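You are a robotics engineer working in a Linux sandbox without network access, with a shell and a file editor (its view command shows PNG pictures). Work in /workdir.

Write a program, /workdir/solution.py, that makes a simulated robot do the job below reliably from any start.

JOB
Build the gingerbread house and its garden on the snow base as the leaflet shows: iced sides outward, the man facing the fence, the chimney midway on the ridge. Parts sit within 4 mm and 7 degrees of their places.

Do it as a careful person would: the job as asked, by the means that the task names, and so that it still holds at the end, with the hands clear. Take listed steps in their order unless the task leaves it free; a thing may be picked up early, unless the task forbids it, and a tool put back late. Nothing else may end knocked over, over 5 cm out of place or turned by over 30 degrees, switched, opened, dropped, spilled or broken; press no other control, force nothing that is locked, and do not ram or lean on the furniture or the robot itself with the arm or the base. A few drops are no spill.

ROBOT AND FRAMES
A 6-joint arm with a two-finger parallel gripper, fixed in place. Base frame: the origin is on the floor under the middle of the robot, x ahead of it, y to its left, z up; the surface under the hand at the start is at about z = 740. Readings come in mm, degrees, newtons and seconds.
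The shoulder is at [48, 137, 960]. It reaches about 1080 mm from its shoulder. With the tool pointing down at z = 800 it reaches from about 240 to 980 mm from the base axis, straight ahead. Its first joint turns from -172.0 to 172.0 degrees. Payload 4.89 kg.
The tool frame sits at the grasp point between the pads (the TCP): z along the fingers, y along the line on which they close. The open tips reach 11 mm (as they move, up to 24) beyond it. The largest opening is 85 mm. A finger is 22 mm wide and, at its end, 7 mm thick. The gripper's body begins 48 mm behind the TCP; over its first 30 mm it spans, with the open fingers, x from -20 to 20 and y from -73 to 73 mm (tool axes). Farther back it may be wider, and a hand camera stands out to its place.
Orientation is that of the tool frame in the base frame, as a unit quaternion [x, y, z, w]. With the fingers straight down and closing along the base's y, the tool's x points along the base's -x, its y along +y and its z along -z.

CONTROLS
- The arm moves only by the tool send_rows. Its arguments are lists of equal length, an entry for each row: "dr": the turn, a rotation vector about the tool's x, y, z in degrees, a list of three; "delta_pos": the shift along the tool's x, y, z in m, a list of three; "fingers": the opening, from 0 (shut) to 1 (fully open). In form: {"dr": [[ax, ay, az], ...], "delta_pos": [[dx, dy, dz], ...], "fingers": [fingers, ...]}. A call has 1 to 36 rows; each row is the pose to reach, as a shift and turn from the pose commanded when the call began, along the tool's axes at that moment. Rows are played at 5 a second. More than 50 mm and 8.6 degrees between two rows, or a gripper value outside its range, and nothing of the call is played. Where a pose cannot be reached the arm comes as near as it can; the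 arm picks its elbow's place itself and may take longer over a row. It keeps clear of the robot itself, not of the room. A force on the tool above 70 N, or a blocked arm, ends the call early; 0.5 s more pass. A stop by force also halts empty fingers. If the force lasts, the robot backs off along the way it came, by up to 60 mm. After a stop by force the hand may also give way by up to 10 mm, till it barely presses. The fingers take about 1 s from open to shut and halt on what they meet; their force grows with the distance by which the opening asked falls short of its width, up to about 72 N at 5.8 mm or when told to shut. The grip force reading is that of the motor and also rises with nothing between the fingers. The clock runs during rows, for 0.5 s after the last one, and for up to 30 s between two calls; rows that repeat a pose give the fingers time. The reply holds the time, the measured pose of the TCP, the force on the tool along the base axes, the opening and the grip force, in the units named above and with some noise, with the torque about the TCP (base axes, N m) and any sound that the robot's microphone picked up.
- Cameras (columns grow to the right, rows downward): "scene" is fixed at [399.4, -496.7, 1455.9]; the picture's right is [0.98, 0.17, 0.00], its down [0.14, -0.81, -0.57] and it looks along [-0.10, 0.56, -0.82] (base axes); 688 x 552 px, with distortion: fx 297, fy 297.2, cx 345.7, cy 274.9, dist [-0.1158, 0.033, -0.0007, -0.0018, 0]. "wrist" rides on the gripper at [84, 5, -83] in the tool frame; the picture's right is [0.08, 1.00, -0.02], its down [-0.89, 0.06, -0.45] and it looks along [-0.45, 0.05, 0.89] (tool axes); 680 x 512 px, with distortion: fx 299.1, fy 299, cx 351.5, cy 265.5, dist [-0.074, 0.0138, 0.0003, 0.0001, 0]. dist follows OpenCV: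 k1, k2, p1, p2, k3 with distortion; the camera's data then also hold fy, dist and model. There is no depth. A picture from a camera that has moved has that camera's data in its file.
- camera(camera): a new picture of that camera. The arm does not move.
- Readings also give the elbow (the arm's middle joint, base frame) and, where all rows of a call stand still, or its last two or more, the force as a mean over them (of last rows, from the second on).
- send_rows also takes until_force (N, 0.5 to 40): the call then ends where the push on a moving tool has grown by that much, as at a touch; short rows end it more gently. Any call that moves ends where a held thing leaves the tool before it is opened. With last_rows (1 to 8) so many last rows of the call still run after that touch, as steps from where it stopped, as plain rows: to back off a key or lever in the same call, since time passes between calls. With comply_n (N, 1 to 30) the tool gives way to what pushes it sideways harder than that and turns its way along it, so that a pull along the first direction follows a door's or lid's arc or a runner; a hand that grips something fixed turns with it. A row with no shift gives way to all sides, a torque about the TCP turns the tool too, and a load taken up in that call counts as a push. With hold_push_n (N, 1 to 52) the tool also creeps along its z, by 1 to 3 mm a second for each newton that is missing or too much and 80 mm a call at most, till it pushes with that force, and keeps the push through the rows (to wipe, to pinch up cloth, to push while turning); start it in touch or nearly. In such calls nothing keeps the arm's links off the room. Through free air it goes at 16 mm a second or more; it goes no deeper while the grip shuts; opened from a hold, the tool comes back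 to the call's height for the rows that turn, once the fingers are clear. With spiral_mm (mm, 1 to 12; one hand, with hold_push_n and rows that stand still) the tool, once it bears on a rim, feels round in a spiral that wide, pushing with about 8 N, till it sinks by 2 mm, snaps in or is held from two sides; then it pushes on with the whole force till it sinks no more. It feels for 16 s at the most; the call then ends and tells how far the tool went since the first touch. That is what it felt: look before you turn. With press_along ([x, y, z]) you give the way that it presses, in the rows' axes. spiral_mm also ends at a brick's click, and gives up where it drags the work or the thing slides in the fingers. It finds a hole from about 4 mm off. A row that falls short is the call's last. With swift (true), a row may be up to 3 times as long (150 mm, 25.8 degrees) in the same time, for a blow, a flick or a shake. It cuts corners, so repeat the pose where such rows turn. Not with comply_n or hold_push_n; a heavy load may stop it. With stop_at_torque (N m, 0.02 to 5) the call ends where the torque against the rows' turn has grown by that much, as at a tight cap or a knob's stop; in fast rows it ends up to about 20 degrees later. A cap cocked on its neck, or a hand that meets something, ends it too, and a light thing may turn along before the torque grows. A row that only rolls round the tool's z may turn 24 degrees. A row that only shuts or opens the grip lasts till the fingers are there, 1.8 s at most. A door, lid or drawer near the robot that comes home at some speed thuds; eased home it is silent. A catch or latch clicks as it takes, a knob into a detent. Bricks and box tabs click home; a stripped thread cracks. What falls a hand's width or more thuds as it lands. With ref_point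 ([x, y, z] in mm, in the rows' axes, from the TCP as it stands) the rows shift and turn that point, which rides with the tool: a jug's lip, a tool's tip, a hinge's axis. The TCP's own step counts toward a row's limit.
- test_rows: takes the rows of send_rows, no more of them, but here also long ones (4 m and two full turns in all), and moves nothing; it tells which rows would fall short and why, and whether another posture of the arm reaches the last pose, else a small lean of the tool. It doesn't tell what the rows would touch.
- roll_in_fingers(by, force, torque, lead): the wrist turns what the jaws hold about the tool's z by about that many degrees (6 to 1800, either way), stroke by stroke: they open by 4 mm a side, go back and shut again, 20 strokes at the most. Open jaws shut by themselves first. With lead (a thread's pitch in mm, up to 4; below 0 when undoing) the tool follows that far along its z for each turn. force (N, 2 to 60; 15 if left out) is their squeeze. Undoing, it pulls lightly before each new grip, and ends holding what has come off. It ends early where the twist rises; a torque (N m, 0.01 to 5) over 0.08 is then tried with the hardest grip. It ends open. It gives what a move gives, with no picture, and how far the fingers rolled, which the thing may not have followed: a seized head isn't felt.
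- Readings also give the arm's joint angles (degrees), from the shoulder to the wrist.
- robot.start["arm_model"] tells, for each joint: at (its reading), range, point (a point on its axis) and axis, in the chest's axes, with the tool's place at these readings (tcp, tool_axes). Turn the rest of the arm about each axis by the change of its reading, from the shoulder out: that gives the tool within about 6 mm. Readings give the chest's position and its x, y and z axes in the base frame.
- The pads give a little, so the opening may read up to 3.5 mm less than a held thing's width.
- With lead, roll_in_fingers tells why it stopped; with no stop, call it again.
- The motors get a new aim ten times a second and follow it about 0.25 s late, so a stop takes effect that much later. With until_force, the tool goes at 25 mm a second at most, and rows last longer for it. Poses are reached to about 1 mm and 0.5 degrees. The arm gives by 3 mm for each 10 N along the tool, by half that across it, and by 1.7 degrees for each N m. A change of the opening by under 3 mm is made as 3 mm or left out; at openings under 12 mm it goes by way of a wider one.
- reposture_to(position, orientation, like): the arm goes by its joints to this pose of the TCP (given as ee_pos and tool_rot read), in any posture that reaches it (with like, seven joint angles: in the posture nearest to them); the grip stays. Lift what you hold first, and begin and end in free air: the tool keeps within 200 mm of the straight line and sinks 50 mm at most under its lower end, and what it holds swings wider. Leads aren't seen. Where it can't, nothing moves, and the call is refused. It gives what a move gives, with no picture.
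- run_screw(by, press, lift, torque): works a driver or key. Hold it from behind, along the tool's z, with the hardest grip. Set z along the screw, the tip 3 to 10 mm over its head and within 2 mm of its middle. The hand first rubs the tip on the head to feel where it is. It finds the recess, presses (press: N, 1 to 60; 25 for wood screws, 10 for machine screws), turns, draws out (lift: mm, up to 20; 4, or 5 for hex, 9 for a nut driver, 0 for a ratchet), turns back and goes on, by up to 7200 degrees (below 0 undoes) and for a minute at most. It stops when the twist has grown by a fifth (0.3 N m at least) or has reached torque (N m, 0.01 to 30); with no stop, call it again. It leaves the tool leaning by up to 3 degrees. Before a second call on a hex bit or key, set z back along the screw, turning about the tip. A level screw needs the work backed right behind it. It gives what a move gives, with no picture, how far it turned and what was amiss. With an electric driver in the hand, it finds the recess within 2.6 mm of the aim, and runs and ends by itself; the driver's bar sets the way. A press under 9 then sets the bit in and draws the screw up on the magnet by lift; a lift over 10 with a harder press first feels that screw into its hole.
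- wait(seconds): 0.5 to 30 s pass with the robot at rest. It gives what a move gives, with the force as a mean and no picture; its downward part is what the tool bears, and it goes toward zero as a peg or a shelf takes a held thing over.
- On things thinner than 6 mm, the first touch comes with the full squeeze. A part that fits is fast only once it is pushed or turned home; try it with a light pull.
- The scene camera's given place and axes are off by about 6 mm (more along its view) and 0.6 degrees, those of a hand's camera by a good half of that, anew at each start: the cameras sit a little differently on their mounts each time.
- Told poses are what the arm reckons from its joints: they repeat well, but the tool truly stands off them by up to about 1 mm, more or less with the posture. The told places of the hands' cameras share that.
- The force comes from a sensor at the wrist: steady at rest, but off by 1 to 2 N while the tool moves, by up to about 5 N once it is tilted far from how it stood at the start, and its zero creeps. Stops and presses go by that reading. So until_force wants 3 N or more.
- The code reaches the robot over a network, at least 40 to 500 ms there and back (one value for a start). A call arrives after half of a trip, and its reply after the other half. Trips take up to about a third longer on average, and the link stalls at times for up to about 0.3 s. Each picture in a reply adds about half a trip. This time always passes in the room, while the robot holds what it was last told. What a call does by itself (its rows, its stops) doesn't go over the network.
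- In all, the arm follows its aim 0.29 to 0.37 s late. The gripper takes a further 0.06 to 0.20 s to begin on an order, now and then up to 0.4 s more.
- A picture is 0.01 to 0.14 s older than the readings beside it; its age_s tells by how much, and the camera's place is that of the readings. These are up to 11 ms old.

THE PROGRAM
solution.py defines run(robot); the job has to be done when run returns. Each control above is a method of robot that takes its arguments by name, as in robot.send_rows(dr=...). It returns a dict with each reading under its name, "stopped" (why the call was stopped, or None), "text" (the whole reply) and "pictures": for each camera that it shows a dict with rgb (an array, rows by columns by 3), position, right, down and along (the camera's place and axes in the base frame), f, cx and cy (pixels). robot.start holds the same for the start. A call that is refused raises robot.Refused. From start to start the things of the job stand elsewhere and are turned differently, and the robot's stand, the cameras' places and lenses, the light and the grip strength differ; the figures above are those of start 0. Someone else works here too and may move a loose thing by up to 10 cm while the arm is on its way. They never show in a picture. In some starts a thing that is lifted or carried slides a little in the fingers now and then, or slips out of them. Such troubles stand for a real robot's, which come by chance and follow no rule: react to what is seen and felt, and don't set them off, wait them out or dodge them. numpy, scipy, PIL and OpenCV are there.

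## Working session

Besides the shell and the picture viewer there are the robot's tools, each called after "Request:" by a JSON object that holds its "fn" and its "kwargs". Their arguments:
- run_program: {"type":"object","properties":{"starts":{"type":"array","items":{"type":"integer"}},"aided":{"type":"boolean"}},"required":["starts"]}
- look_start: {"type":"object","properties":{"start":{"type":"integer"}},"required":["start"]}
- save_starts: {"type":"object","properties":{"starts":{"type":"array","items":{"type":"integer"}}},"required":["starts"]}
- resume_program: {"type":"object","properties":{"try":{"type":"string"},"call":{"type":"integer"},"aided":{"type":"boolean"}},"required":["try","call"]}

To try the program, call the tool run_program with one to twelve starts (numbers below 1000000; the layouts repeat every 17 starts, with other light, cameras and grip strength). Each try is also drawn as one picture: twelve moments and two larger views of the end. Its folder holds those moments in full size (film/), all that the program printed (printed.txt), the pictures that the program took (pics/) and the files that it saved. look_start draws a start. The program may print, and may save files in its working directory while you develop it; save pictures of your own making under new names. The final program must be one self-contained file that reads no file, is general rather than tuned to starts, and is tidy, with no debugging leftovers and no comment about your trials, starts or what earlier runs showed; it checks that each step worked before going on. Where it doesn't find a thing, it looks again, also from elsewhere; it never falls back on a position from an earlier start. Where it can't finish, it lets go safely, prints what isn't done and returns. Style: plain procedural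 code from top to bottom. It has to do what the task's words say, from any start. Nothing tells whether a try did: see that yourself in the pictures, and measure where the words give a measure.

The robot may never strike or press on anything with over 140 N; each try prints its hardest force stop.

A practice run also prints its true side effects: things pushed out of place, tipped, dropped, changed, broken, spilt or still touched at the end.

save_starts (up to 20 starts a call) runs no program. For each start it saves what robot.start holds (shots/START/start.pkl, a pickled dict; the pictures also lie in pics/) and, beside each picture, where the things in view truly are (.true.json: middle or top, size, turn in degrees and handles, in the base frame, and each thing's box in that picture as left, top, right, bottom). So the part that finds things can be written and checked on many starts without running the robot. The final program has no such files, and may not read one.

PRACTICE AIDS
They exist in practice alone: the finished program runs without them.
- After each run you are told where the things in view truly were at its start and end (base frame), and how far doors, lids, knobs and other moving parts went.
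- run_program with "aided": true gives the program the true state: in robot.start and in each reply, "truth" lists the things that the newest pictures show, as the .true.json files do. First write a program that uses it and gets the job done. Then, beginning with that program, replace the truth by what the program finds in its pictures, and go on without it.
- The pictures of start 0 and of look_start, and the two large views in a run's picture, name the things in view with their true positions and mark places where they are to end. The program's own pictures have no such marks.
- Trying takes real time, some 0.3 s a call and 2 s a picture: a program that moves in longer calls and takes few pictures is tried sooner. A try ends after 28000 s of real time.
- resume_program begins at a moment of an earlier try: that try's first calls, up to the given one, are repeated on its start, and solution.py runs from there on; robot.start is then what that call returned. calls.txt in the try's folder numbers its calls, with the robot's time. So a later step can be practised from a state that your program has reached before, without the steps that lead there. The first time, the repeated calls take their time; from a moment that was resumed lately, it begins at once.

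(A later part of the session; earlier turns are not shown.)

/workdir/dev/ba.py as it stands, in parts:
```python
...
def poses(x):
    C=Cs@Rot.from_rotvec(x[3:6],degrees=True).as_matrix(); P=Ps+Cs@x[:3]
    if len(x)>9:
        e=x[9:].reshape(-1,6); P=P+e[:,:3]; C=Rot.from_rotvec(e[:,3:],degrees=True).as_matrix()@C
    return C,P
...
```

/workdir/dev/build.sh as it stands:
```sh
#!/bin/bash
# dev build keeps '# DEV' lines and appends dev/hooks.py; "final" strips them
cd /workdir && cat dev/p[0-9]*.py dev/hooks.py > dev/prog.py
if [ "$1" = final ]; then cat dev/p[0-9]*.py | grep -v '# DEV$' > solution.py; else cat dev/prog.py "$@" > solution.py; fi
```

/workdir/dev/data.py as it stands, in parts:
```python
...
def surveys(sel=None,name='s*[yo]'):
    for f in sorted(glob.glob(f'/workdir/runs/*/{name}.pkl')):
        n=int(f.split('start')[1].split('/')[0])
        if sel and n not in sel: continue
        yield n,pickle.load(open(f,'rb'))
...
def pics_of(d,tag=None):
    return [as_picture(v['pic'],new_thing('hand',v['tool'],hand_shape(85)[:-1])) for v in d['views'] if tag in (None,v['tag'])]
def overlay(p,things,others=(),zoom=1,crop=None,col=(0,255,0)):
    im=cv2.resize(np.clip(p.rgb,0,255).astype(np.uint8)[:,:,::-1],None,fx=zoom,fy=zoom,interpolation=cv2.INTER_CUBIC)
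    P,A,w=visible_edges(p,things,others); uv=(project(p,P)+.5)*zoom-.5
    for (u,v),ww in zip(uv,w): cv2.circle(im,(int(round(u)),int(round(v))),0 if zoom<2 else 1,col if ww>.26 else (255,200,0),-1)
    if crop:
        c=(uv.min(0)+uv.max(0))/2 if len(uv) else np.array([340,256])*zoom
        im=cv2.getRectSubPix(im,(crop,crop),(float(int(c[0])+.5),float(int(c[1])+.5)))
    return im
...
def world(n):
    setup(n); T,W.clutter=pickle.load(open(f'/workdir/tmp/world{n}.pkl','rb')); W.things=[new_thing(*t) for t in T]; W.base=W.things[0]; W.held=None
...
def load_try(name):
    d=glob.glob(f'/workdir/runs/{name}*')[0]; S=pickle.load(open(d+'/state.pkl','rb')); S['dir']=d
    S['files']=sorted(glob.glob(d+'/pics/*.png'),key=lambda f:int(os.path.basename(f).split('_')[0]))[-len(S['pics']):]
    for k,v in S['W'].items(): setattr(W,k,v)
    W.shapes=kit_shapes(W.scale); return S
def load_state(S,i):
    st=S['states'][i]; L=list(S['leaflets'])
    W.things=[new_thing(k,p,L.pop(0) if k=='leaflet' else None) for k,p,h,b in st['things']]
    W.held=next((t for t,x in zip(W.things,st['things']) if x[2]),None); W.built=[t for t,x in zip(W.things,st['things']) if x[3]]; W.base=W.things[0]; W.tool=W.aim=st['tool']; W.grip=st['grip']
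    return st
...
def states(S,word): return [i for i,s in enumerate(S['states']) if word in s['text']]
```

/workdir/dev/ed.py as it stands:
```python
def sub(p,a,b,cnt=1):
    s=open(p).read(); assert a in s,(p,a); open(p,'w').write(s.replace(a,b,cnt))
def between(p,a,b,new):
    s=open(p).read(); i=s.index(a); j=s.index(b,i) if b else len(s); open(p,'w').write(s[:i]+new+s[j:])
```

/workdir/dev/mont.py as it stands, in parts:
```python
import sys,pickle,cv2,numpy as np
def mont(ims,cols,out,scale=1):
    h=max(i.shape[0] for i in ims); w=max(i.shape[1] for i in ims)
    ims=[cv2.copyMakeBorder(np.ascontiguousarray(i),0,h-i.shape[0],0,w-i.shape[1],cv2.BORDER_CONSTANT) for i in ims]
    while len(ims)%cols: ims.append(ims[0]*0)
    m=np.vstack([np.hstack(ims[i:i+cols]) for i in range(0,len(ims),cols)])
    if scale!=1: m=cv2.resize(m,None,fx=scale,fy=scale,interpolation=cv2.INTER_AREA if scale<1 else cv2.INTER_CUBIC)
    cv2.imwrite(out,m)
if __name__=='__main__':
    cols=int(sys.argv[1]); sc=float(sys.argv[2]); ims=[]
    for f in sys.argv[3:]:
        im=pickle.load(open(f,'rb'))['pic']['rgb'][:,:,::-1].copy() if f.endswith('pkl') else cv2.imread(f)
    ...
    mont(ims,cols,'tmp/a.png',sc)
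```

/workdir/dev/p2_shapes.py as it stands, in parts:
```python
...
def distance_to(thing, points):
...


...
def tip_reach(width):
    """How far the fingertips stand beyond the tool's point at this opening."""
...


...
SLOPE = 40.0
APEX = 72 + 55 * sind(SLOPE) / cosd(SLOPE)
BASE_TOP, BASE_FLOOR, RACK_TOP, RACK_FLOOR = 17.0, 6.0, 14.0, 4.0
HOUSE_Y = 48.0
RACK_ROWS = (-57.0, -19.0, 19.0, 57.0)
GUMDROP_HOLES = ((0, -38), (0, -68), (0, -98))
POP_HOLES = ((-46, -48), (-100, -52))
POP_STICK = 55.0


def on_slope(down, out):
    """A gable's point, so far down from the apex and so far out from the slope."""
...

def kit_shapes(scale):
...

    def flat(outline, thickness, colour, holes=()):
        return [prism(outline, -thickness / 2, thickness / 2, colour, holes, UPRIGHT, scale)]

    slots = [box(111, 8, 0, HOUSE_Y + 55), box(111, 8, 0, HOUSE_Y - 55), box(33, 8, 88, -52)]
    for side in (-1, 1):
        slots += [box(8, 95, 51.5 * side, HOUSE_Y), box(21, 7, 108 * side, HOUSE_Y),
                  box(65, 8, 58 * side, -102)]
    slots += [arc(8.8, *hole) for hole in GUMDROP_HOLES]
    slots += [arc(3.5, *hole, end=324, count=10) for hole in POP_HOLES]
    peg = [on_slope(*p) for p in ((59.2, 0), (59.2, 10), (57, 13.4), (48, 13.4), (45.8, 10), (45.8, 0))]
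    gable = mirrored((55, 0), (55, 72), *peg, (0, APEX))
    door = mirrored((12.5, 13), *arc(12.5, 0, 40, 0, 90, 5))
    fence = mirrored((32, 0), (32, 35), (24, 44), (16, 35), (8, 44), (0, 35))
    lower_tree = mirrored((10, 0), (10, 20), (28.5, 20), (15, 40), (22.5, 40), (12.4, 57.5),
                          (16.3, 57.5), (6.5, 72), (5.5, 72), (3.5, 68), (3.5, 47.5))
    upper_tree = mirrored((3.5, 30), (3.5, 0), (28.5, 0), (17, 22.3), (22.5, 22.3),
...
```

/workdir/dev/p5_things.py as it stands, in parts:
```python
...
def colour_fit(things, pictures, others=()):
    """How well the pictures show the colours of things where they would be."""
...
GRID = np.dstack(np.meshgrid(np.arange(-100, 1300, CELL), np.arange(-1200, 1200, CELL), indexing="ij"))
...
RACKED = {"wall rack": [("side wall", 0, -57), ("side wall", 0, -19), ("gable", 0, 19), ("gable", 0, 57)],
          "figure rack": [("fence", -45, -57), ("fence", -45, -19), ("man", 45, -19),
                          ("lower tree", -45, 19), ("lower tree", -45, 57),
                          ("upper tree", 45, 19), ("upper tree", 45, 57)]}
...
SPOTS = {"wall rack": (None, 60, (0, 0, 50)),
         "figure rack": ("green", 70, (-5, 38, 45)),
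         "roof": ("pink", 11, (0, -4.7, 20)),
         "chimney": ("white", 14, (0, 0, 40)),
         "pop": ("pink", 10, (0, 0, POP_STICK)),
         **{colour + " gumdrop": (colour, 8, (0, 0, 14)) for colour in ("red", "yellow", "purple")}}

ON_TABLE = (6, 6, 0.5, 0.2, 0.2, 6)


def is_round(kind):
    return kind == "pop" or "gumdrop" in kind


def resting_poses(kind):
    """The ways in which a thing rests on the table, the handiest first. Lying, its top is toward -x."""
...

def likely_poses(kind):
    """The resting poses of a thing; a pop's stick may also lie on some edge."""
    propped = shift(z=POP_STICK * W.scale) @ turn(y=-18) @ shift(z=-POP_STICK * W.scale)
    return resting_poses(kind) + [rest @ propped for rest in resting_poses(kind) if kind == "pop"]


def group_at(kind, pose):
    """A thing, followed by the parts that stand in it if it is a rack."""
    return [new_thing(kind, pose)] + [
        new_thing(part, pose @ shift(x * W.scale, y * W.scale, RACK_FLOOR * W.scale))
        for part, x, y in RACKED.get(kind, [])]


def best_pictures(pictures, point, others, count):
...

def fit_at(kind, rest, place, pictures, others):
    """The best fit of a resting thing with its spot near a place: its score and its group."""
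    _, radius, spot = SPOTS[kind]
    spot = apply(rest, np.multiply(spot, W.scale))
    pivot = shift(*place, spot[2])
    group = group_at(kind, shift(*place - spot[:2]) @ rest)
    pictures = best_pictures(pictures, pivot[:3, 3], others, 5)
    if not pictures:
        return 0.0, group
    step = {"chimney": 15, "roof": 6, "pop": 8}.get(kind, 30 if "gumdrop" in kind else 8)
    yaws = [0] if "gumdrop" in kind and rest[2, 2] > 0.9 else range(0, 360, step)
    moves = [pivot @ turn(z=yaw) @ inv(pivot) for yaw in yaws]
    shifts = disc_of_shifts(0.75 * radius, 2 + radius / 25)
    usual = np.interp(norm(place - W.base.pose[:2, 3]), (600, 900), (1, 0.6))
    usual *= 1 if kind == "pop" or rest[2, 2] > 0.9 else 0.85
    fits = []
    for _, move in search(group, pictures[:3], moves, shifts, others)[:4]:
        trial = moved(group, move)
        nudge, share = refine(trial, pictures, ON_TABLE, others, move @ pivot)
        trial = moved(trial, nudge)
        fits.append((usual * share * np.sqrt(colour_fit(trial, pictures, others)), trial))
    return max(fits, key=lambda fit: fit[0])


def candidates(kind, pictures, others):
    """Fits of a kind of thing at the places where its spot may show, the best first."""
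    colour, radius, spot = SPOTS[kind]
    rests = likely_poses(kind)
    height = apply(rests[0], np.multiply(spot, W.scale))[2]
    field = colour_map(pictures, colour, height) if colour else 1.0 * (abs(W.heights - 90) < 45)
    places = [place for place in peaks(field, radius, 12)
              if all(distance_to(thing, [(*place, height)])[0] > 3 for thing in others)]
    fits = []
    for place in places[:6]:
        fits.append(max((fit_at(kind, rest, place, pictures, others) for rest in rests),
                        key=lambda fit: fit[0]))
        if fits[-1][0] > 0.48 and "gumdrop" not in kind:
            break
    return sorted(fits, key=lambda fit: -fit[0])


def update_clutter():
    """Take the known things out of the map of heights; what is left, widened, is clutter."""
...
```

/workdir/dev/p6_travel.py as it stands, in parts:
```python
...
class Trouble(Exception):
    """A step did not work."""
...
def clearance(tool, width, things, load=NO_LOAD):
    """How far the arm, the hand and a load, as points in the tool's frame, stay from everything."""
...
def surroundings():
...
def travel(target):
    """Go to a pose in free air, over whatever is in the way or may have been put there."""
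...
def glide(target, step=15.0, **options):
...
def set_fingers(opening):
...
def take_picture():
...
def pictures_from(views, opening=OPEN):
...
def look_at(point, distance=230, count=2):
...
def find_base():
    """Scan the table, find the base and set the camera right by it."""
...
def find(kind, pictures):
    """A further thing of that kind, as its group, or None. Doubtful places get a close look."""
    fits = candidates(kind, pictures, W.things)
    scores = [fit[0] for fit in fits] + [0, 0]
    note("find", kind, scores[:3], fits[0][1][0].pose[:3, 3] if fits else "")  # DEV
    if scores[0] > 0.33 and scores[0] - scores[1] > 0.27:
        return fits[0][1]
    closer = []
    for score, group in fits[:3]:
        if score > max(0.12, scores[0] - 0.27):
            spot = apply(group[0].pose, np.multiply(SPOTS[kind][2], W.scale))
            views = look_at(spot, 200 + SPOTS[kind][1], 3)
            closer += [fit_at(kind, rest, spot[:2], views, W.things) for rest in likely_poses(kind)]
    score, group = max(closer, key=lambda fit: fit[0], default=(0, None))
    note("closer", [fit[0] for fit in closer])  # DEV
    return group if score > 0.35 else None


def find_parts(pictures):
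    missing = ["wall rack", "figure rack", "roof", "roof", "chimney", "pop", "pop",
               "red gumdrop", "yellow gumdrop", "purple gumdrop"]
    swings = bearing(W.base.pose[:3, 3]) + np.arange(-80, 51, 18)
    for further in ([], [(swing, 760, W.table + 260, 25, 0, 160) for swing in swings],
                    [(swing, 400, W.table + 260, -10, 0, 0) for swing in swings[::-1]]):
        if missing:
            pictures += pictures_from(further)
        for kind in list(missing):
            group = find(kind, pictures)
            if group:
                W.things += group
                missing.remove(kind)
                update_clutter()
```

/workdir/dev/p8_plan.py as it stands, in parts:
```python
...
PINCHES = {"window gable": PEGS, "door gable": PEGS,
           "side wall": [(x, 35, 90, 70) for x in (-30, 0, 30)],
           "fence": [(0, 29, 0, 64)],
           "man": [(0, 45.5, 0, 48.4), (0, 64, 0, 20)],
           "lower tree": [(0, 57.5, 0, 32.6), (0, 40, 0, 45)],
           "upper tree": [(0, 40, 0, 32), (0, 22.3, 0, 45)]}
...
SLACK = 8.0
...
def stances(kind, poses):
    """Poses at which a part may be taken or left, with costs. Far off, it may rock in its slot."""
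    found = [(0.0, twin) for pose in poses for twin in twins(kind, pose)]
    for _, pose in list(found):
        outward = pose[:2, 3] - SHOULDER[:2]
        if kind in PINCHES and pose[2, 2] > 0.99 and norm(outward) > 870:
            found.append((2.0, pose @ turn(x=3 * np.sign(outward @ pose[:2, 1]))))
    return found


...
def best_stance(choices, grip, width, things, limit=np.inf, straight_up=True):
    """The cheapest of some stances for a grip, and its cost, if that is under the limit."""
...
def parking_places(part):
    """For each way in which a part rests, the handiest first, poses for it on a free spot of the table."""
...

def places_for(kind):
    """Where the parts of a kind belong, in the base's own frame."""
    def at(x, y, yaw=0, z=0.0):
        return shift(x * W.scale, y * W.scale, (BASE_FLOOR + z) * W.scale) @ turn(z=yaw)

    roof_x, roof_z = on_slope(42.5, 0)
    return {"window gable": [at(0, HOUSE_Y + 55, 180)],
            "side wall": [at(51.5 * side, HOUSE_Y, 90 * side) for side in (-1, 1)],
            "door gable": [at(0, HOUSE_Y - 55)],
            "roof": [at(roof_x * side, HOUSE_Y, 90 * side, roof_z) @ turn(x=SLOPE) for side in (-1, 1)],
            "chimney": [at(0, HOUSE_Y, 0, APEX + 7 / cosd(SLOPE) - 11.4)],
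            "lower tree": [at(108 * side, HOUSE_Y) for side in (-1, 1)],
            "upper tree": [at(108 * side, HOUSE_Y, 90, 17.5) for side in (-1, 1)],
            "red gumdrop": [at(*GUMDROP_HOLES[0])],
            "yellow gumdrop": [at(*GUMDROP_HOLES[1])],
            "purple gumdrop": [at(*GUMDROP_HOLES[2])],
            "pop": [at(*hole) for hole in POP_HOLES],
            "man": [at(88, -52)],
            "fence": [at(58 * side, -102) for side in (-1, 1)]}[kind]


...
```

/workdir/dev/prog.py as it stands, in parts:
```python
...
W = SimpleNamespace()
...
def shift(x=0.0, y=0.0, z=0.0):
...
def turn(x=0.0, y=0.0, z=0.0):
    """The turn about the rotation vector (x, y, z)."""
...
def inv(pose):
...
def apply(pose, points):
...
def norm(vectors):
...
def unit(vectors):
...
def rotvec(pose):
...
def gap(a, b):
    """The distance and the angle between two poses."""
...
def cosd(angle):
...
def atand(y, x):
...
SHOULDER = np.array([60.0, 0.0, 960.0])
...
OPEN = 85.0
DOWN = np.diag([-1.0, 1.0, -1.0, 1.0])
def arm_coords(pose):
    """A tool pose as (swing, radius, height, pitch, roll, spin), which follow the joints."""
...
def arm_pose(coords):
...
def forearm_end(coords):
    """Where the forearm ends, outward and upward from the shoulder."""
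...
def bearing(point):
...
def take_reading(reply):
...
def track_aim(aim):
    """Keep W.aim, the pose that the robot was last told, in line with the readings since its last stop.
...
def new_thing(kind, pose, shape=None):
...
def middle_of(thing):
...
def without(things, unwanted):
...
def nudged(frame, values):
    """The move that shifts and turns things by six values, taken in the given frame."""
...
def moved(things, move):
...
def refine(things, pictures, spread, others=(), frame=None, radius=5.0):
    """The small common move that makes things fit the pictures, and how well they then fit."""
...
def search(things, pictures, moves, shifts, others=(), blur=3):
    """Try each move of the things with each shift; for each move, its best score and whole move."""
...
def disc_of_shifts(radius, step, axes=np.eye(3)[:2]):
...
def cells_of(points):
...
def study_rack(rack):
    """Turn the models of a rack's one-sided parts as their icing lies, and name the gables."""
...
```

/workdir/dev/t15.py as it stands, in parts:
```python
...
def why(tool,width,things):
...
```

```bash
cd /workdir/dev && python - <<'E'
from ed import *
between('p5_things.py','def fit_at','def candidates','''def best_fit(group, pictures, radius, yaws=(0,), spread=ON_TABLE, pivot=None):
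    """Fit things anew, within a radius and some turns. Returns the score and the move."""
    pivot = shift(*middle_of(group[0])) if pivot is None else pivot
    others = without(W.things, group)
    moves = [pivot @ turn(z=yaw) @ inv(pivot) for yaw in yaws]
    shifts = disc_of_shifts(radius, np.interp(radius, (4, 10, 60), (1, 2, 4.5)))
    fits = []
    for _, move in search(group, pictures[:3], moves, shifts, others, 2 + (radius > 4))[:4]:
        nudge, share = refine(moved(group, move), pictures, spread, others, move @ pivot)
        colour = colour_fit(moved(group, nudge @ move), pictures, others)
        fits.append((share * np.sqrt(colour), nudge @ move))
    return max(fits, key=lambda fit: fit[0])


def fit_at(kind, rest, place, pictures):
    """The best fit of a resting thing with its spot near a place: its score and its group."""
    _, radius, spot = SPOTS[kind]
    spot = apply(rest, np.multiply(spot, W.scale))
    pivot = shift(*place, spot[2])
    group = group_at(kind, shift(*place - spot[:2]) @ rest)
    pictures = best_pictures(pictures, pivot[:3, 3], W.things, 5)
    if not pictures:
        return 0.0, group
    step = {"chimney": 15, "roof": 6}.get(kind, 30 if "gumdrop" in kind else 8)
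    yaws = [0] if "gumdrop" in kind and rest[2, 2] > 0.9 else range(0, 360, step)
    score, move = best_fit(group, pictures, 0.75 * radius, yaws, ON_TABLE, pivot)
    score *= np.interp(norm(place - W.base.pose[:2, 3]), (600, 900), (1, 0.6))
    return score * (1 if kind == "pop" or rest[2, 2] > 0.9 else 0.85), moved(group, move)


''')
sub('p5_things.py','def candidates(kind, pictures, others):','def candidates(kind, pictures):')
sub('p5_things.py','> 3 for thing in others)]','> 3 for thing in W.things)]')
sub('p5_things.py','''        fits.append(max((fit_at(kind, rest, place, pictures, others) for rest in rests),
                        key=lambda fit: fit[0]))''','''        fits.append(max((fit_at(kind, rest, place, pictures) for rest in rests), key=lambda fit: fit[0]))''')
sub('p5_things.py','''         "pop": ("pink", 10, (0, 0, POP_STICK)),
''','''         "pop": ("pink", 10, (0, 0, POP_STICK)),
         "window gable": ("brown", 50, (0, 0, 48)),
         "door gable": ("brown", 50, (0, 0, 48)),
         "side wall": ("brown", 40, (0, 0, 35)),
         "fence": ("brown", 25, (0, 0, 20)),
         "man": ("brown", 20, (0, 0, 32)),
         "lower tree": ("green", 20, (0, 0, 35)),
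         "upper tree": ("green", 20, (0, 0, 25)),
''')
sub('p5_things.py','ON_TABLE = (6, 6, 0.5, 0.2, 0.2, 6)','''# How far a fit may shift and turn a thing, along and about x, y and z.
ON_TABLE, ANYHOW = (6, 6, 0.5, 0.2, 0.2, 6), (4, 4, 3, 4, 4, 4)''')
between('p5_things.py','def likely_poses','def group_at','''def likely_poses(kind):
    """The poses in which a loose thing is looked for: flat parts lie, and a pop may be propped up."""
    rests = resting_poses(kind)
    if kind == "pop":
        return rests + [rests[0] @ nudged(shift(z=POP_STICK * W.scale), (0, 0, 0, 0, -18, 0))]
    return rests[-2:] if kind in FLAT else rests


''')
sub('p2_shapes.py','POP_STICK = 55.0\n','POP_STICK = 55.0\nFLAT = ("window gable", "door gable", "side wall", "lower tree", "upper tree", "man", "fence")\n')
sub('p6_travel.py','candidates(kind, pictures, W.things)','candidates(kind, pictures)')
sub('p6_travel.py','spot[:2], views, W.things)','spot[:2], views)')
between('p6_travel.py','def find_parts',None,'''def find_all(kinds, pictures):
    """Add things of these kinds to the known ones, looking from elsewhere for those not seen."""
    missing = list(kinds)
    swings = bearing(W.base.pose[:3, 3]) + np.arange(-80, 51, 18)
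    for further in ([], [(swing, 760, W.table + 260, 25, 0, 160) for swing in swings],
                    [(swing, 400, W.table + 260, -10, 0, 0) for swing in swings[::-1]]):
        if missing:
            pictures = pictures + pictures_from(further)
        for kind in list(missing):
            group = find(kind, pictures)
            if group:
                W.things += group
                missing.remove(kind)
                update_clutter()
''')
sub('p8_plan.py','if kind in PINCHES and','if kind in FLAT and')
between('p8_plan.py','def places_for',None,'''def leaflet_steps():
    """The parts in the leaflet's order, each with its place in the base's own frame."""
    def at(x, y, yaw=0, z=0.0):
        return shift(x * W.scale, y * W.scale, (BASE_FLOOR + z) * W.scale) @ turn(z=yaw)

    roof_x, roof_z = on_slope(42.5, 0)
    return [("window gable", at(0, HOUSE_Y + 55, 180)),
            *[("side wall", at(51.5 * side, HOUSE_Y, 90 * side)) for side in (-1, 1)],
            ("door gable", at(0, HOUSE_Y - 55)),
            *[("roof", at(roof_x * side, HOUSE_Y, 90 * side, roof_z) @ turn(x=SLOPE)) for side in (-1, 1)],
            ("chimney", at(0, HOUSE_Y, 0, APEX + 7 / cosd(SLOPE) - 11.4)),
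            *[("lower tree", at(108 * side, HOUSE_Y)) for side in (-1, 1)],
            *[("upper tree", at(108 * side, HOUSE_Y, 90, 17.5)) for side in (-1, 1)],
            *[(colour + " gumdrop", at(*hole)) for colour, hole in GUMDROP_HOLES.items()],
            *[("pop", at(*hole)) for hole in POP_HOLES],
            ("man", at(88, -52)),
            *[("fence", at(58 * side, -102)) for side in (-1, 1)]]
''')
sub('p2_shapes.py','GUMDROP_HOLES = ((0, -38), (0, -68), (0, -98))','GUMDROP_HOLES = {"purple": (0, -98), "yellow": (0, -68), "red": (0, -38)}')
sub('p2_shapes.py','for hole in GUMDROP_HOLES]','for hole in GUMDROP_HOLES.values()]')
sub('p2_shapes.py','for colour in ("red", "yellow", "purple")}','for colour in GUMDROP_HOLES}')
sub('p5_things.py','for colour in ("red", "yellow", "purple")}','for colour in GUMDROP_HOLES}')
E
cat > p9_job.py <<'E'


# ---------------------------------------------------------------- finding things again

SEEN = 0.25


def carry(things, move):
    for thing in things:
        thing.pose = move @ thing.pose


def check_place(group, pictures, radius, yaws=(0,), spread=ON_TABLE):
    """Fit things anew near where they are thought to be. True if they are seen there."""
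    score, move = best_fit(group, pictures, radius, yaws, spread)
    note("check", group[0].kind, score, six(inv(group[0].pose) @ move @ group[0].pose))  # DEV
    if score > SEEN:
        carry(group, move)
    return score > SEEN


def relocate(group):
    """Find a rack or the base again, with what stands in it, after it has been moved."""
    if not check_place(group, look_at(middle_of(group[0]), 350, 3), 120, range(-40, 41, 4)):
        raise Trouble(f"the {group[0].kind} is gone")


def rack_group(part):
    """The rack that a part stands in, followed by all that stands in it; or nothing."""
    for rack in W.things:
        group = [thing for thing in W.things if rack.kind in RACKED and thing.kind in FLAT
                 and distance_to(rack, [thing.pose[:3, 3]])[0] < 0]
        if len(without(group, [part])) < len(group):
            return [rack, *group]
    return []


def seek(part):
    """Look for a part that is not where it was, first round there and then all over the table."""
    W.things = without(W.things, [part])
    known = list(W.things)
    find_all([part.kind], look_at(np.r_[middle_of(part)[:2], W.table], 330, 4))
    for found in without(W.things, known):
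        note("FOUND", found.kind, six(found.pose), truth_gap(found))  # DEV
        return found
    raise Trouble(f"the {part.kind} is lost")


# ---------------------------------------------------------------- taking a part

def backed_off(tool, part, opening):
    """The pose behind a grip at which the fingers are clear of the part."""
    for back in range(30, 111, 10):
        pose = tool @ shift(z=-back)
        if clearance(pose, opening, [part]) > 14:
            break
    return pose


def roomiest_opening(tool, width):
    """The opening that keeps the fingers farthest both from the part and from its neighbours."""
    openings = np.minimum(width + np.array([SLACK, 12, 18]), OPEN)
    return max(openings, key=lambda opening: clearance(tool, opening, W.things) + opening / 100)


def pick(plan):
    part = plan.part
    on_part = inv(part.pose) @ plan.start @ plan.grip
    opening = roomiest_opening(part.pose @ on_part, plan.width)
    ready = backed_off(part.pose @ on_part, part, opening)
    pictures = pictures_from([arm_coords(ready @ shift(-10, 40, -25))], opening)
    set_fingers(opening)
    travel(ready)
    pictures.append(take_picture())
    group = rack_group(part)
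    if group and not check_place(group, pictures, 12):
        relocate(group)
        raise Trouble(f"the {group[0].kind} has been moved")
    upright = part.pose[2, 2] > 0.999
    if not check_place([part], pictures, 4 if group else 12, spread=ON_TABLE if upright else ANYHOW):
        W.missed = part
        raise Trouble(f"the {part.kind} is not where it was")
    note("before", truth_gap(part))  # DEV
    grasp = part.pose @ on_part
    ready = backed_off(grasp, part, opening)
    if glide(ready @ shift(z=8)) and glide(grasp, until_force=6):
        set_fingers(plan.width - (2.5 if is_round(part.kind) else SQUEEZE))
        note("gripped", plan.width, W.width, W.force, six(inv(grasp) @ W.tool))  # DEV
        if W.opening + 0.5 < W.width < plan.width + 3:
            W.held, W.grip, W.held_width = part, plan.grip @ inv(grasp) @ W.tool, W.width
            if glide(shift(z=18) @ grasp, until_force=20) and glide(shift(z=32) @ grasp):
                W.first_look = take_picture()
                note("lifted", W.width, truth_gap(part))  # DEV
                return
            raise Trouble(f"the {part.kind} did not come up")
    note("blocked", W.force, W.width, six(inv(grasp) @ W.tool))  # DEV
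    set_fingers(opening)
    glide(ready)
    raise Trouble(f"the fingers did not get hold of the {part.kind}")


SQUEEZE = 4.0


def still_held():
    return W.width > (W.held_width + W.opening) / 2


def check_grip(picture):
    if not still_held():
        raise Trouble(f"the {W.held.kind} slipped out")
    move, share = refine([W.held], [picture], (3, 0.3, 3, 0.3, 3, 0.3), W.things, W.tool @ shift(z=10))
    note("in hand", share, six(shift(z=-10) @ inv(W.tool) @ move @ W.tool @ shift(z=10)), W.width, truth_gap(W.held))  # DEV


# ---------------------------------------------------------------- setting a part in

def engagement(kind):
    """How far a part goes from its first touch till it is home."""
    return {"roof": 14, "upper tree": 55}.get(kind, 12) * W.scale


def last_slide(kind):
    """How much of its way a part may slide by itself, where the fingertips can't follow."""
    return 4.0 if "gumdrop" in kind else 7.0 if kind == "upper tree" else 0.0


def let_go():
    """Open the fingers and draw them back from the held part."""
    part, W.held = W.held, None
    part.pose = W.tool @ inv(W.grip)
    set_fingers(roomiest_opening(W.aim, W.held_width))
    glide(backed_off(W.aim, part, W.opening))


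def push_home(place):
    """Lower the held part into its place by touch. True if it went all the way."""
    kind, home = W.held.kind, place @ W.grip
    way_out = place[:3, 2]

    def is_in():
        note("left", (W.tool - home)[:3, 3] @ way_out, W.force, six(inv(place) @ W.tool @ inv(W.grip)))  # DEV
        return (W.tool - home)[:3, 3] @ way_out < last_slide(kind) + 2.5

    glide(shift(*way_out * (engagement(kind) + 2)) @ home)
    glide(shift(*way_out * -6) @ home, 2.5, until_force=4 if kind == "chimney" else 9)
    if not is_in() and kind != "chimney" and still_held():
        follow([W.aim] * 5, hold_push_n=9, spiral_mm=4, press_along=(-way_out @ W.aim[:3, :3]).tolist())
        note("SPIRAL")  # DEV
    return is_in() and still_held()


def set_in(on_base):
    """Carry the held part to a place, given in the base's frame, and set it in."""
    for _ in range(2):
        hover = W.base.pose @ on_base @ shift(z=engagement(W.held.kind) + 12)
        travel(hover @ shift(z=12) @ W.grip)
        glide(hover @ W.grip)
        picture = take_picture()
        check_grip(picture)
        if not check_place(W.built, [picture], 4, spread=(2, 2, 0.2, 0, 0, 0.5)):
            relocate(W.built)
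        elif push_home(W.base.pose @ on_base):
            return
        else:
            glide(hover @ W.grip)
    raise Trouble(f"the {W.held.kind} did not go into its place")


def set_down(pose):
    """Stand or lay the held part on the table and let go of it."""
    travel(shift(z=20) @ pose @ W.grip)
    check_grip(take_picture())
    glide(shift(z=10) @ pose @ W.grip)
    glide(shift(z=-4) @ pose @ W.grip, 2.5, until_force=4)
    let_go()


def is_home(part, place):
    """Look at a part from two sides. True if it is seen in its place."""
    pictures = [take_picture(), *pictures_from([arm_coords(W.aim @ shift(-10, 50, -25))], W.opening)]
    part.pose = place
    seen = check_place([part], pictures, 2, spread=(2, 2, 1, 2, 2, 2))
    distance = norm(middle_of(part) - apply(place, part.middle))
    note("placed", part.kind, seen, distance, truth_gap(new_thing(part.kind, place)))  # DEV
    return seen and distance < 3.5 and gap(part.pose, place)[1] < 6


# ---------------------------------------------------------------- the job

def move_one(kind, on_base):
    """Bring a part to its place, or to where it can be gripped better. True once it is in."""
    if W.missed:
        part, W.missed = W.missed, None
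        seek(part)
    spares = [thing for thing in without(W.things, W.built) if thing.kind == kind]
    if not spares:
        find_all([kind], [])
        return False
    plan = plan_move(spares, [W.base.pose @ on_base @ shift(z=last_slide(kind))])
    if not plan:
        for places in parking_places(spares[0]):
            plan = plan_move(spares[:1], places)
            if plan:
                note("== PARK", kind, plan.cost, arm_coords(plan.start @ plan.grip)[3:], arm_coords(plan.end @ plan.grip)[3:])  # DEV
                pick(plan)
                set_down(plan.end)
                return False
        raise Trouble(f"there is no way to grip the {kind}")
    note("==", kind, plan.cost, apply(plan.grip, [0, 0, 24.5]) / W.scale, arm_coords(plan.start @ plan.grip)[3:], arm_coords(plan.end @ plan.grip)[3:])  # DEV
    on_base_as_held = inv(W.base.pose) @ plan.end @ shift(z=-last_slide(kind))
    pick(plan)
    set_in(on_base_as_held)
    let_go()
    if not is_home(plan.part, W.base.pose @ on_base):
        note("TROUBLE not seen home")  # DEV
    plan.part.pose = W.base.pose @ on_base
    W.built.append(plan.part)
    return True


def free_the_hand():
    """After a trouble, put down what is still held, or note that it has slipped out."""
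    if W.held and still_held():
        for places in parking_places(W.held):
            pose, _ = best_stance(stances(W.held.kind, places), W.grip, W.held_width, surroundings())
            if pose is not None:
                return set_down(pose)
    elif W.held:
        W.held.pose = W.tool @ inv(W.grip)
        W.missed, W.held = W.held, None


def do_step(kind, on_base):
    for _ in range(5):
        try:
            free_the_hand()
            if not W.held and move_one(kind, on_base):
                return True
        except Trouble as trouble:
            print(f"Trying again, as {trouble}.")
            note("TROUBLE", trouble)  # DEV
    return False


def run(robot):
    W.robot, W.opening, W.held, W.missed = robot, OPEN, None, None
    W.table, W.mount_error, W.white = 740.0, np.eye(4), np.array([215.0, 208.0, 195.0])
    W.things, W.built, W.clouds, W.track, W.clutter = [], [], [], [], np.zeros(GRID.shape[:2])
    take_reading(robot.start)
    track_aim(W.tool)
    W.mount = inv(W.tool) @ take_picture().told
    find_all(["wall rack", "figure rack", "roof", "roof", "chimney", "pop", "pop",
              "red gumdrop", "yellow gumdrop", "purple gumdrop"], find_base())
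    W.spots = [thing.pose[:2, 3] for thing in W.things if thing.kind != "leaflet"]
    note("found", W.scale, six(W.base.pose), six(W.mount_error), len(W.spots))  # DEV
    for rack in [thing for thing in W.things if thing.kind in RACKED]:
        study_rack(rack)
    for kind, on_base in leaflet_steps():
        if not do_step(kind, on_base):
            note("FAILED", kind)  # DEV
            if W.held:
                return
    look_at(W.base.pose[:3, 3], 330, 4)
    note("end")  # DEV
E
cat > hooks.py <<'E'


# ---- dev hooks
import pickle as _pk, time as _time, traceback as _tb
np.set_printoptions(precision=1, suppress=True, linewidth=200)
_LOG = []; _PICS = []; _STATES = []; _CALLS = []
def _fmt(a):
    if isinstance(a, (float, np.floating)): return '%.2f' % a
    if isinstance(a, (list, tuple)): return '(' + ' '.join(map(_fmt, a)) + ')'
    if isinstance(a, np.ndarray): return '[' + ' '.join('%.1f' % x for x in a.ravel()) + ']'
    return str(a)
def six(p): return np.r_[p[:3, 3], rotvec(p)]
def truth_gap(thing):
    T = [t for t in (_PICS[-1]['truth'] or [] if _PICS else []) if thing.kind.split()[-1] in t['name'] and thing.kind.split()[0] in t['name']]
    if not T: return 'T?'
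    m = middle_of(thing); t = min(T, key=lambda t: norm(t['centre'] - m))
    return 'T' + _fmt((t['centre'] - m) @ thing.pose[:3, :3]) + '/%.0f' % (t['tilt'] - np.degrees(np.arccos(min(1, thing.pose[2, 2]))))
def note(*a):
    s = 'c%d p%d t%.0f ' % (getattr(W, 'calls', 0), len(_PICS), getattr(W, 't', 0)) + ' '.join(map(_fmt, a))
    if not hasattr(W, 'calls'):
        if getattr(W, 'verbose', 0): print(s)
        return
    _LOG.append(s)
    _STATES.append(dict(text=s, pics=len(_PICS), tool=W.tool, grip=getattr(W, 'grip', None), things=[(t.kind, t.pose, t is W.held, any(t is b for b in W.built)) for t in W.things]))
class _Spy:
    def __init__(s, r): s.r = r; s.start = r.start; s.Refused = r.Refused; W.calls = 0
    def __getattr__(s, k):
        def f(**kw):
            W.calls += 1; r = getattr(s.r, k)(**kw); W.t = r.get('t', getattr(W, 't', 0))
            if k == 'camera':
                p = dict(r['pictures'][kw['camera']]); p.pop('rgb')
                _PICS.append(dict(pic=p, cam=kw['camera'], tool=W.tool, width=W.width, truth=r.get('truth'), call=W.calls))
            else:
                _CALLS.append((W.calls, {q: v for q, v in kw.items() if q not in ('dr', 'delta_pos')}, {q: v for q, v in r.items() if q not in ('pictures', 'truth', 'text')}))
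                ex = {q: r[q] for q in r if q not in s.start and q not in ('mean force', 'truth') and not q.startswith(('joints allow', 'stopped in'))}
                if ex or (r['stopped'] and 'as was asked' not in r['stopped']): note('REPLY', (r['stopped'] or '')[:70], str(ex)[:150], np.array(r['wrist_force']))
            return r
        return f
_run = run
def run(robot):
    t0 = _time.time(); c0 = _time.process_time()
    try: _run(_Spy(robot))
    except Exception: note('CRASH', _tb.format_exc()); print(_tb.format_exc()[-600:])
    finally:
        open('log.txt', 'w').write('\n'.join(_LOG) + '\n')
        keep = {k: getattr(W, k, None) for k in ('mount', 'mount_error', 'scale', 'table', 'white', 'clutter', 'heights', 'spots')}
        _pk.dump(dict(pics=_PICS, states=_STATES, calls=_CALLS, W=keep, leaflets=[t.shape for t in W.things if t.kind == 'leaflet']), open('state.pkl', 'wb'))
        print('real %.0f cpu %.0f troubles %d' % (_time.time() - t0, _time.process_time() - c0, sum('TROUBLE' in l for l in _LOG)))
E
cat > t13.py <<'E'
from data import *
import time,prog
def show(tag,p,t0):
    t=p.part; th=without(W.things,[t]); a,b=p.start@p.grip,p.end@p.grip
    print(f'{tag:14s} cost {p.firmness:.1f}/{p.cost:.1f} tip',np.round(apply(p.grip,[0,0,tip_reach(p.width)])/W.scale),'w %.0f'%p.width,'lean',round(atand(norm(p.grip[:2,2]),-p.grip[2,2])),np.round(arm_coords(a)[3:]),np.round(arm_coords(b)[3:]),'room %.1f %.1f'%(clearance(a,p.width+8,th),clearance(b,p.width+8,th)),round(time.time()-t0,1))
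# dry run of the whole job with an ideal robot
def dry():
    def follow(poses,**o):
        if o.get('until_force',0) in (4,9): poses=poses[:-3] or poses[:1]
        for q in poses:
            c=arm_coords(q); st=norm(forearm_end(c))
            if st>816 or abs(c[5])>174: print('   UNREACH',round(st),c[3:].round(),sys._getframe(2).f_code.co_name); break
        W.aim=W.tool=poses[-1]; W.width=W.opening+2.4*(W.opening<W.last_w); return True
    pm=prog.plan_move
    def plan_move(parts,places):
        t0=time.time(); p=pm(parts,places)
        if not p: print(parts[0].kind,'no plan',round(time.time()-t0))
        else:
            W.last_w=p.width
            if p.cost>LIM or len(places)>1: show(parts[0].kind+('' if len(places)==1 else ' PARK'),p,t0)
        return p
    prog.follow=follow; prog.plan_move=plan_move; prog.take_picture=lambda:None; prog.check_place=lambda *a,**k:True; prog.check_grip=lambda p:None
LIM=float(sys.argv[2]) if len(sys.argv)>2 else 0
if __name__=='__main__':
  dry()
  for n in eval(sys.argv[1]):
    if isinstance(n,str): S=load_try(n); load_state(S,states(S,'==')[0])
    else: world(n)
    W.built=[W.base]; print('==',n); t00=time.time(); W.spots=[t.pose[:2,3] for t in W.things if t.kind!='leaflet']
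    W.aim=W.tool=arm_pose([0,500,1050,0,0,0]); W.opening=W.width=85; W.missed=None; W.last_w=0
    for kind,pl in leaflet_steps():
        if not do_step(kind,pl): print('FAILED',kind); W.held=None
    print('total',round(time.time()-t00))
E
./build.sh; export OMP_NUM_THREADS=1; python t13.py 212,204,206,208 7.6 > ../tmp/o1 2>&1 & python t13.py 205,210,207,209,211 7.6 > ../tmp/o2 2>&1; wait; cat ../tmp/o1 ../tmp/o2
```

```text
== 212
window gable no plan 5
window gable PARK cost 4.1/5.5 tip [-7.  0. 86.] w 7 lean 30 [  8.  29. -74.] [-21. -22. 135.] room 12.8 25.0 0.2
Traceback (most recent call last):
  File "/workdir/dev/t13.py", line 32, in <module>
    if not do_step(kind,pl): print('FAILED',kind); W.held=None
           ~~~~~~~^^^^^^^^^
  File "/workdir/dev/prog.py", line 1669, in do_step
    if not W.held and move_one(kind, on_base):
                      ~~~~~~~~^^^^^^^^^^^^^^^
  File "/workdir/dev/prog.py", line 1637, in move_one
    pick(plan)
    ~~~~^^^^^^
  File "/workdir/dev/prog.py", line 1519, in pick
    note("gripped", plan.width, W.width, W.force, six(inv(grasp) @ W.tool))  # DEV
                                         ^^^^^^^
AttributeError: 'types.SimpleNamespace' object has no attribute 'force'
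== 205
Traceback (most recent call last):
  File "/workdir/dev/t13.py", line 32, in <module>
    if not do_step(kind,pl): print('FAILED',kind); W.held=None
           ~~~~~~~^^^^^^^^^
  File "/workdir/dev/prog.py", line 1669, in do_step
    if not W.held and move_one(kind, on_base):
                      ~~~~~~~~^^^^^^^^^^^^^^^
  File "/workdir/dev/prog.py", line 1643, in move_one
    pick(plan)
    ~~~~^^^^^^
  File "/workdir/dev/prog.py", line 1519, in pick
    note("gripped", plan.width, W.width, W.force, six(inv(grasp) @ W.tool))  # DEV
                                         ^^^^^^^
AttributeError: 'types.SimpleNamespace' object has no attribute 'force'
```

```bash
cd /workdir/dev && sed -i 's/W.last_w=0$/W.last_w=0; W.force=np.zeros(3)/' t13.py; export OMP_NUM_THREADS=1; python t13.py 212,204,206,208 7.6 > ../tmp/o1 2>&1 & python t13.py 205,210,207,209,211 7.6 > ../tmp/o2 2>&1; wait; cat ../tmp/o1 ../tmp/o2
```

```text
== 212
window gable no plan 5
window gable PARK cost 4.1/5.5 tip [-7.  0. 86.] w 7 lean 30 [  8.  29. -74.] [-21. -22. 135.] room 12.8 25.0 0.2
total 56
== 204
door gable     cost 4.8/8.2 tip [-21.   0.  59.] w 6 lean 30 [ 12.  28. 115.] [-30.   1.   2.] room 25.0 5.4 1.0
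pop            cost 4.7/9.1 tip [-3.  0. 52.] w 20 lean 60 [  21.   -5. -167.] [-33. -53. 129.] room 3.2 14.5 0.5
pop            cost 8.1/10.7 tip [-3.  0. 48.] w 20 lean 30 [51. -9.  8.] [-16. -26. -57.] room 3.9 16.5 0.5
total 46
== 206
yellow gumdrop no plan 16
yellow gumdrop no plan 17
yellow gumdrop no plan 16
Trying again, as there is no way to grip the yellow gumdrop.
yellow gumdrop no plan 17
yellow gumdrop no plan 16
yellow gumdrop no plan 17
Trying again, as there is no way to grip the yellow gumdrop.
yellow gumdrop no plan 17
yellow gumdrop no plan 16
yellow gumdrop no plan 16
Trying again, as there is no way to grip the yellow gumdrop.
yellow gumdrop no plan 16
yellow gumdrop no plan 17
yellow gumdrop no plan 17
Trying again, as there is no way to grip the yellow gumdrop.
yellow gumdrop no plan 17
yellow gumdrop no plan 17
yellow gumdrop no plan 17
Trying again, as there is no way to grip the yellow gumdrop.
FAILED yellow gumdrop
Trying again, as there is no free way for the arm.
total 307
== 208
pop no plan 0
pop PARK       cost 5.5/7.9 tip [ 3.  0. 52.] w 23 lean 75 [-18.  18.  43.] [  3.   6. 122.] room 3.8 7.0 0.1
total 47
== 205
side wall      cost 7.3/7.8 tip [-30.   0.  59.] w 7 lean 15 [ 12.  10. -39.] [15. -3. 11.] room 7.0 25.0 1.0
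pop no plan 1
pop no plan 1
Trying again, as there is no way to grip the pop.
pop no plan 1
pop no plan 1
Trying again, as there is no way to grip the pop.
pop no plan 1
pop no plan 1
Trying again, as there is no way to grip the pop.
pop no plan 1
pop no plan 1
Trying again, as there is no way to grip the pop.
pop no plan 1
pop no plan 1
Trying again, as there is no way to grip the pop.
FAILED pop
total 64
== 210
side wall      cost 8.3/9.8 tip [-35.   0.  58.] w 7 lean 15 [  6.  14. 115.] [ -3. -15. -80.] room 3.6 25.0 1.3
Trying again, as there is no free way for the arm.
Trying again, as there is no free way for the arm.
Trying again, as there is no free way for the arm.
Trying again, as there is no free way for the arm.
Trying again, as there is no free way for the arm.
FAILED red gumdrop
pop no plan 1
pop no plan 1
Trying again, as there is no way to grip the pop.
pop no plan 1
pop no plan 1
Trying again, as there is no way to grip the pop.
pop no plan 1
pop no plan 1
Trying again, as there is no way to grip the pop.
pop no plan 1
pop no plan 1
Trying again, as there is no way to grip the pop.
pop no plan 1
pop no plan 1
Trying again, as there is no way to grip the pop.
FAILED pop
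total 123
== 207
side wall      cost 7.3/8.1 tip [-30.   0.  59.] w 7 lean 15 [  -5.   14. -112.] [ 14.   7. -25.] room 5.4 25.0 1.4
pop            cost 4.9/7.9 tip [ 0.  0. 48.] w 21 lean 45 [-36.  -3.  -4.] [ -5. -45.  97.] room 3.2 25.0 0.4
total 46
== 209
pop            cost 7.8/9.9 tip [ 0.  0. 49.] w 23 lean 45 [36. -6.  8.] [  32.  -33. -139.] room 5.1 15.8 1.0
pop no plan 0
pop PARK       cost 5.2/6.6 tip [-3.  0. 52.] w 23 lean 75 [-24.   7.  15.] [  3.   6. 122.] room 4.7 7.1 0.2
total 48
== 211
door gable no plan 2
door gable PARK cost 6.0/9.2 tip [-40.   6.  85.] w 13 lean 57 [  56.   13. -139.] [ 35. -49. -83.] room 6.4 25.0 0.3
Trying again, as there is no free way for the arm.
Trying again, as there is no free way for the arm.
Trying again, as there is no free way for the arm.
Trying again, as there is no free way for the arm.
Trying again, as there is no free way for the arm.
FAILED red gumdrop
total 118
```

```bash
cd /workdir/dev && cat > t18.py <<'E'
from data import *
from t15 import why
for n,kind in ((206,'yellow gumdrop'),(205,'pop'),(210,'pop'),(211,'door gable'),(212,'window gable')):
    world(n)
    for t in W.things:
        if t.kind==kind:
            m=middle_of(t); print(n,kind,m-(0,0,W.table),t.pose[:3,2],'r',norm((m-SHOULDER)[:2]),'clutter',W.clutter[cells_of(m)], 'outward in part frame',unit((m-SHOULDER)*(1,1,0))@t.pose[:3,:3])
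            i,j=cells_of(m); print(W.clutter[i-12:i+13:4,j-12:j+13:4].astype(int)) if W.clutter[i-12:i+13,j-12:j+13].any() else 0
            if 'gable' in kind:
                for lean in (-30,-15,0,15,30):
                  for sd in (0,180):
                    print(lean,why(t.pose@shift(z=90)@turn(y=lean)@turn(z=sd)@DOWN@shift(z=-24.7),15,without(W.things,[t])))
E
python t18.py | sed 's/np.float64//g; s/np.int64//g' | cut -c1-200
```

```text
206 yellow gumdrop [834.9  187.95  12.66] [0. 0. 1.] r 797.3636565689054 clutter 0.0 outward in part frame [0.97 0.24 0.  ]
205 pop [870.92 -18.82   7.59] [0.21 0.97 0.15] r 811.1368854546406 clutter 0.0 outward in part frame [-0.98 -0.03  0.19]
205 pop [ 452.34 -167.5     8.65] [0.74 0.66 0.15] r 426.5979019225238 clutter 0.0 outward in part frame [-0.9  -0.06  0.42]
210 pop [346.07 100.48   7.87] [ 0.09 -0.98  0.15] r 303.2015271329785 clutter 0.0 outward in part frame [ 0.97  0.04 -0.24]
210 pop [577.73  35.36   7.54] [-0.87  0.48  0.15] r 518.9317977727503 clutter 0.0 outward in part frame [-0.54  0.12 -0.83]
211 door gable [713.   778.    62.85] [0. 0. 1.] r 1015.722895281976 clutter 0.0 outward in part frame [ 0.5  -0.87  0.  ]
[[ 0  0  0  0  0  0  0]
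 [ 0  0  0  0  0  0  0]
 [ 0  0  0  0  0  0  0]
 [ 0  0  0  0  0  0  0]
 [ 0  0  0  0  0  0  0]
 [ 0  0  0  0  0  0  0]
 [29 29  0  0  0  0  0]]
-30 ('stretch 852', [8.0, 29.0, -73.0], [])
-30 ('stretch 852', [8.0, 29.0, 107.0], [])
-15 ('stretch 883', [5.0, 14.0, -71.0], [])
-15 ('stretch 883', [5.0, 14.0, 109.0], [])
0 ('stretch 918', [0.0, 0.0, -68.0], [])
0 ('stretch 918', [0.0, 0.0, 112.0], [])
15 ('stretch 955', [-7.0, -13.0, -63.0], [])
15 ('stretch 955', [-7.0, -13.0, 117.0], [])
30 ('stretch 993', [-16.0, -26.0, -57.0], [])
30 ('stretch 993', [-16.0, -26.0, 123.0], [])
212 window gable [ 974.   -254.     65.53] [0. 0. 1.] r 948.6369168443741 clutter 0.0 outward in part frame [-0.49  0.87  0.  ]
-30 ('stretch 925', [-15.0, -26.0, 122.0], [])
-30 ('stretch 925', [-15.0, -26.0, -58.0], [])
-15 ('stretch 888', [-6.0, -14.0, 116.0], [])
-15 ('stretch 888', [-6.0, -14.0, -64.0], [])
0 ('stretch 851', [0.0, 0.0, 111.0], [])
0 ('stretch 851', [0.0, 0.0, -69.0], [])
15 ('stretch 817', [5.0, 14.0, 108.0], [])
15 ('stretch 817', [5.0, 14.0, -72.0], [])
30 ('stretch 787', [8.0, 29.0, 105.0], [])
30 ('stretch 787', [8.0, 29.0, -75.0], [])
```

```bash
cd /workdir/dev && cat > t18.py <<'E'
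from data import *
from t15 import why
ims=[]
for n,kind in ((206,'yellow gumdrop'),(205,'pop')):
    world(n)
    t=next(t for t in W.things if t.kind==kind); c=apply(t.pose,np.multiply(SPOTS[kind][2],W.scale))
    print(n,[(o.kind,round(distance_to(o,[c])[0])) for o in W.things if distance_to(o,[c])[0]<100])
    for yaw in range(0,360,60): print(yaw,why(shift(*c)@turn(z=yaw)@DOWN@shift(z=-19),26,without(W.things,[t])))
    d=next(surveys([n],'stereo'))[1]; p=best_pictures(pics_of(d),c,[],1)[0]; ims.append(overlay(p,[t]+[o for o in W.things if o.kind=='leaflet']))
mont(ims,2,'/workdir/tmp/a.png')
E
python t18.py | sed 's/np.float64//g; s/np.int64//g' | cut -c1-250
```

```text
206 [('base', 97), ('leaflet', 6), ('figure rack', 56), ('lower tree', 70), ('red gumdrop', 52), ('yellow gumdrop', -8)]
0 ('stretch 688', [0.0, 0.0, 4.0], [('leaflet', 'hand', (-20.1), [-11.0, 26.0, 8.0])])
60 ('stretch 688', [0.0, 0.0, -56.0], [('leaflet', 'hand', (-10.6), [-11.0, 13.0, 19.0])])
120 ('stretch 688', [0.0, 0.0, -116.0], [('leaflet', 'hand', (-26.0), [-5.0, -68.0, -71.0])])
180 ('stretch 688', [0.0, 0.0, -176.0], [('leaflet', 'hand', (-20.1), [11.0, -27.0, 8.0])])
240 ('stretch 688', [0.0, 0.0, 124.0], [('leaflet', 'hand', (-25.1), [95.0, 20.0, -95.0])])
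300 ('stretch 688', [0.0, 0.0, 64.0], [('leaflet', 'hand', (-26.0), [5.0, 68.0, -71.0])])
205 [('leaflet', 49), ('figure rack', 84), ('upper tree', 95), ('pop', -10)]
0 ('stretch 706', [0.0, 0.0, -9.0], [('leaflet', 'hand', (-6.0), [-19.0, 53.0, -45.0])])
60 ('stretch 706', [0.0, 0.0, -69.0], [('leaflet', 'hand', (-1.1), [-57.0, -6.0, -86.0])])
120 ('stretch 706', [0.0, 0.0, -129.0], [('leaflet', 'hand', (-7.4), [-20.0, -67.0, -74.0])])
180 ('stretch 706', [0.0, 0.0, 171.0], [('leaflet', 'hand', (-6.0), [19.0, -53.0, -45.0])])
240 ('stretch 706', [0.0, 0.0, 111.0], [('leaflet', 'hand', (-23.0), [95.0, 20.0, -95.0])])
300 ('stretch 706', [0.0, 0.0, 51.0], [('leaflet', 'hand', (-7.4), [20.0, 67.0, -74.0])])
```

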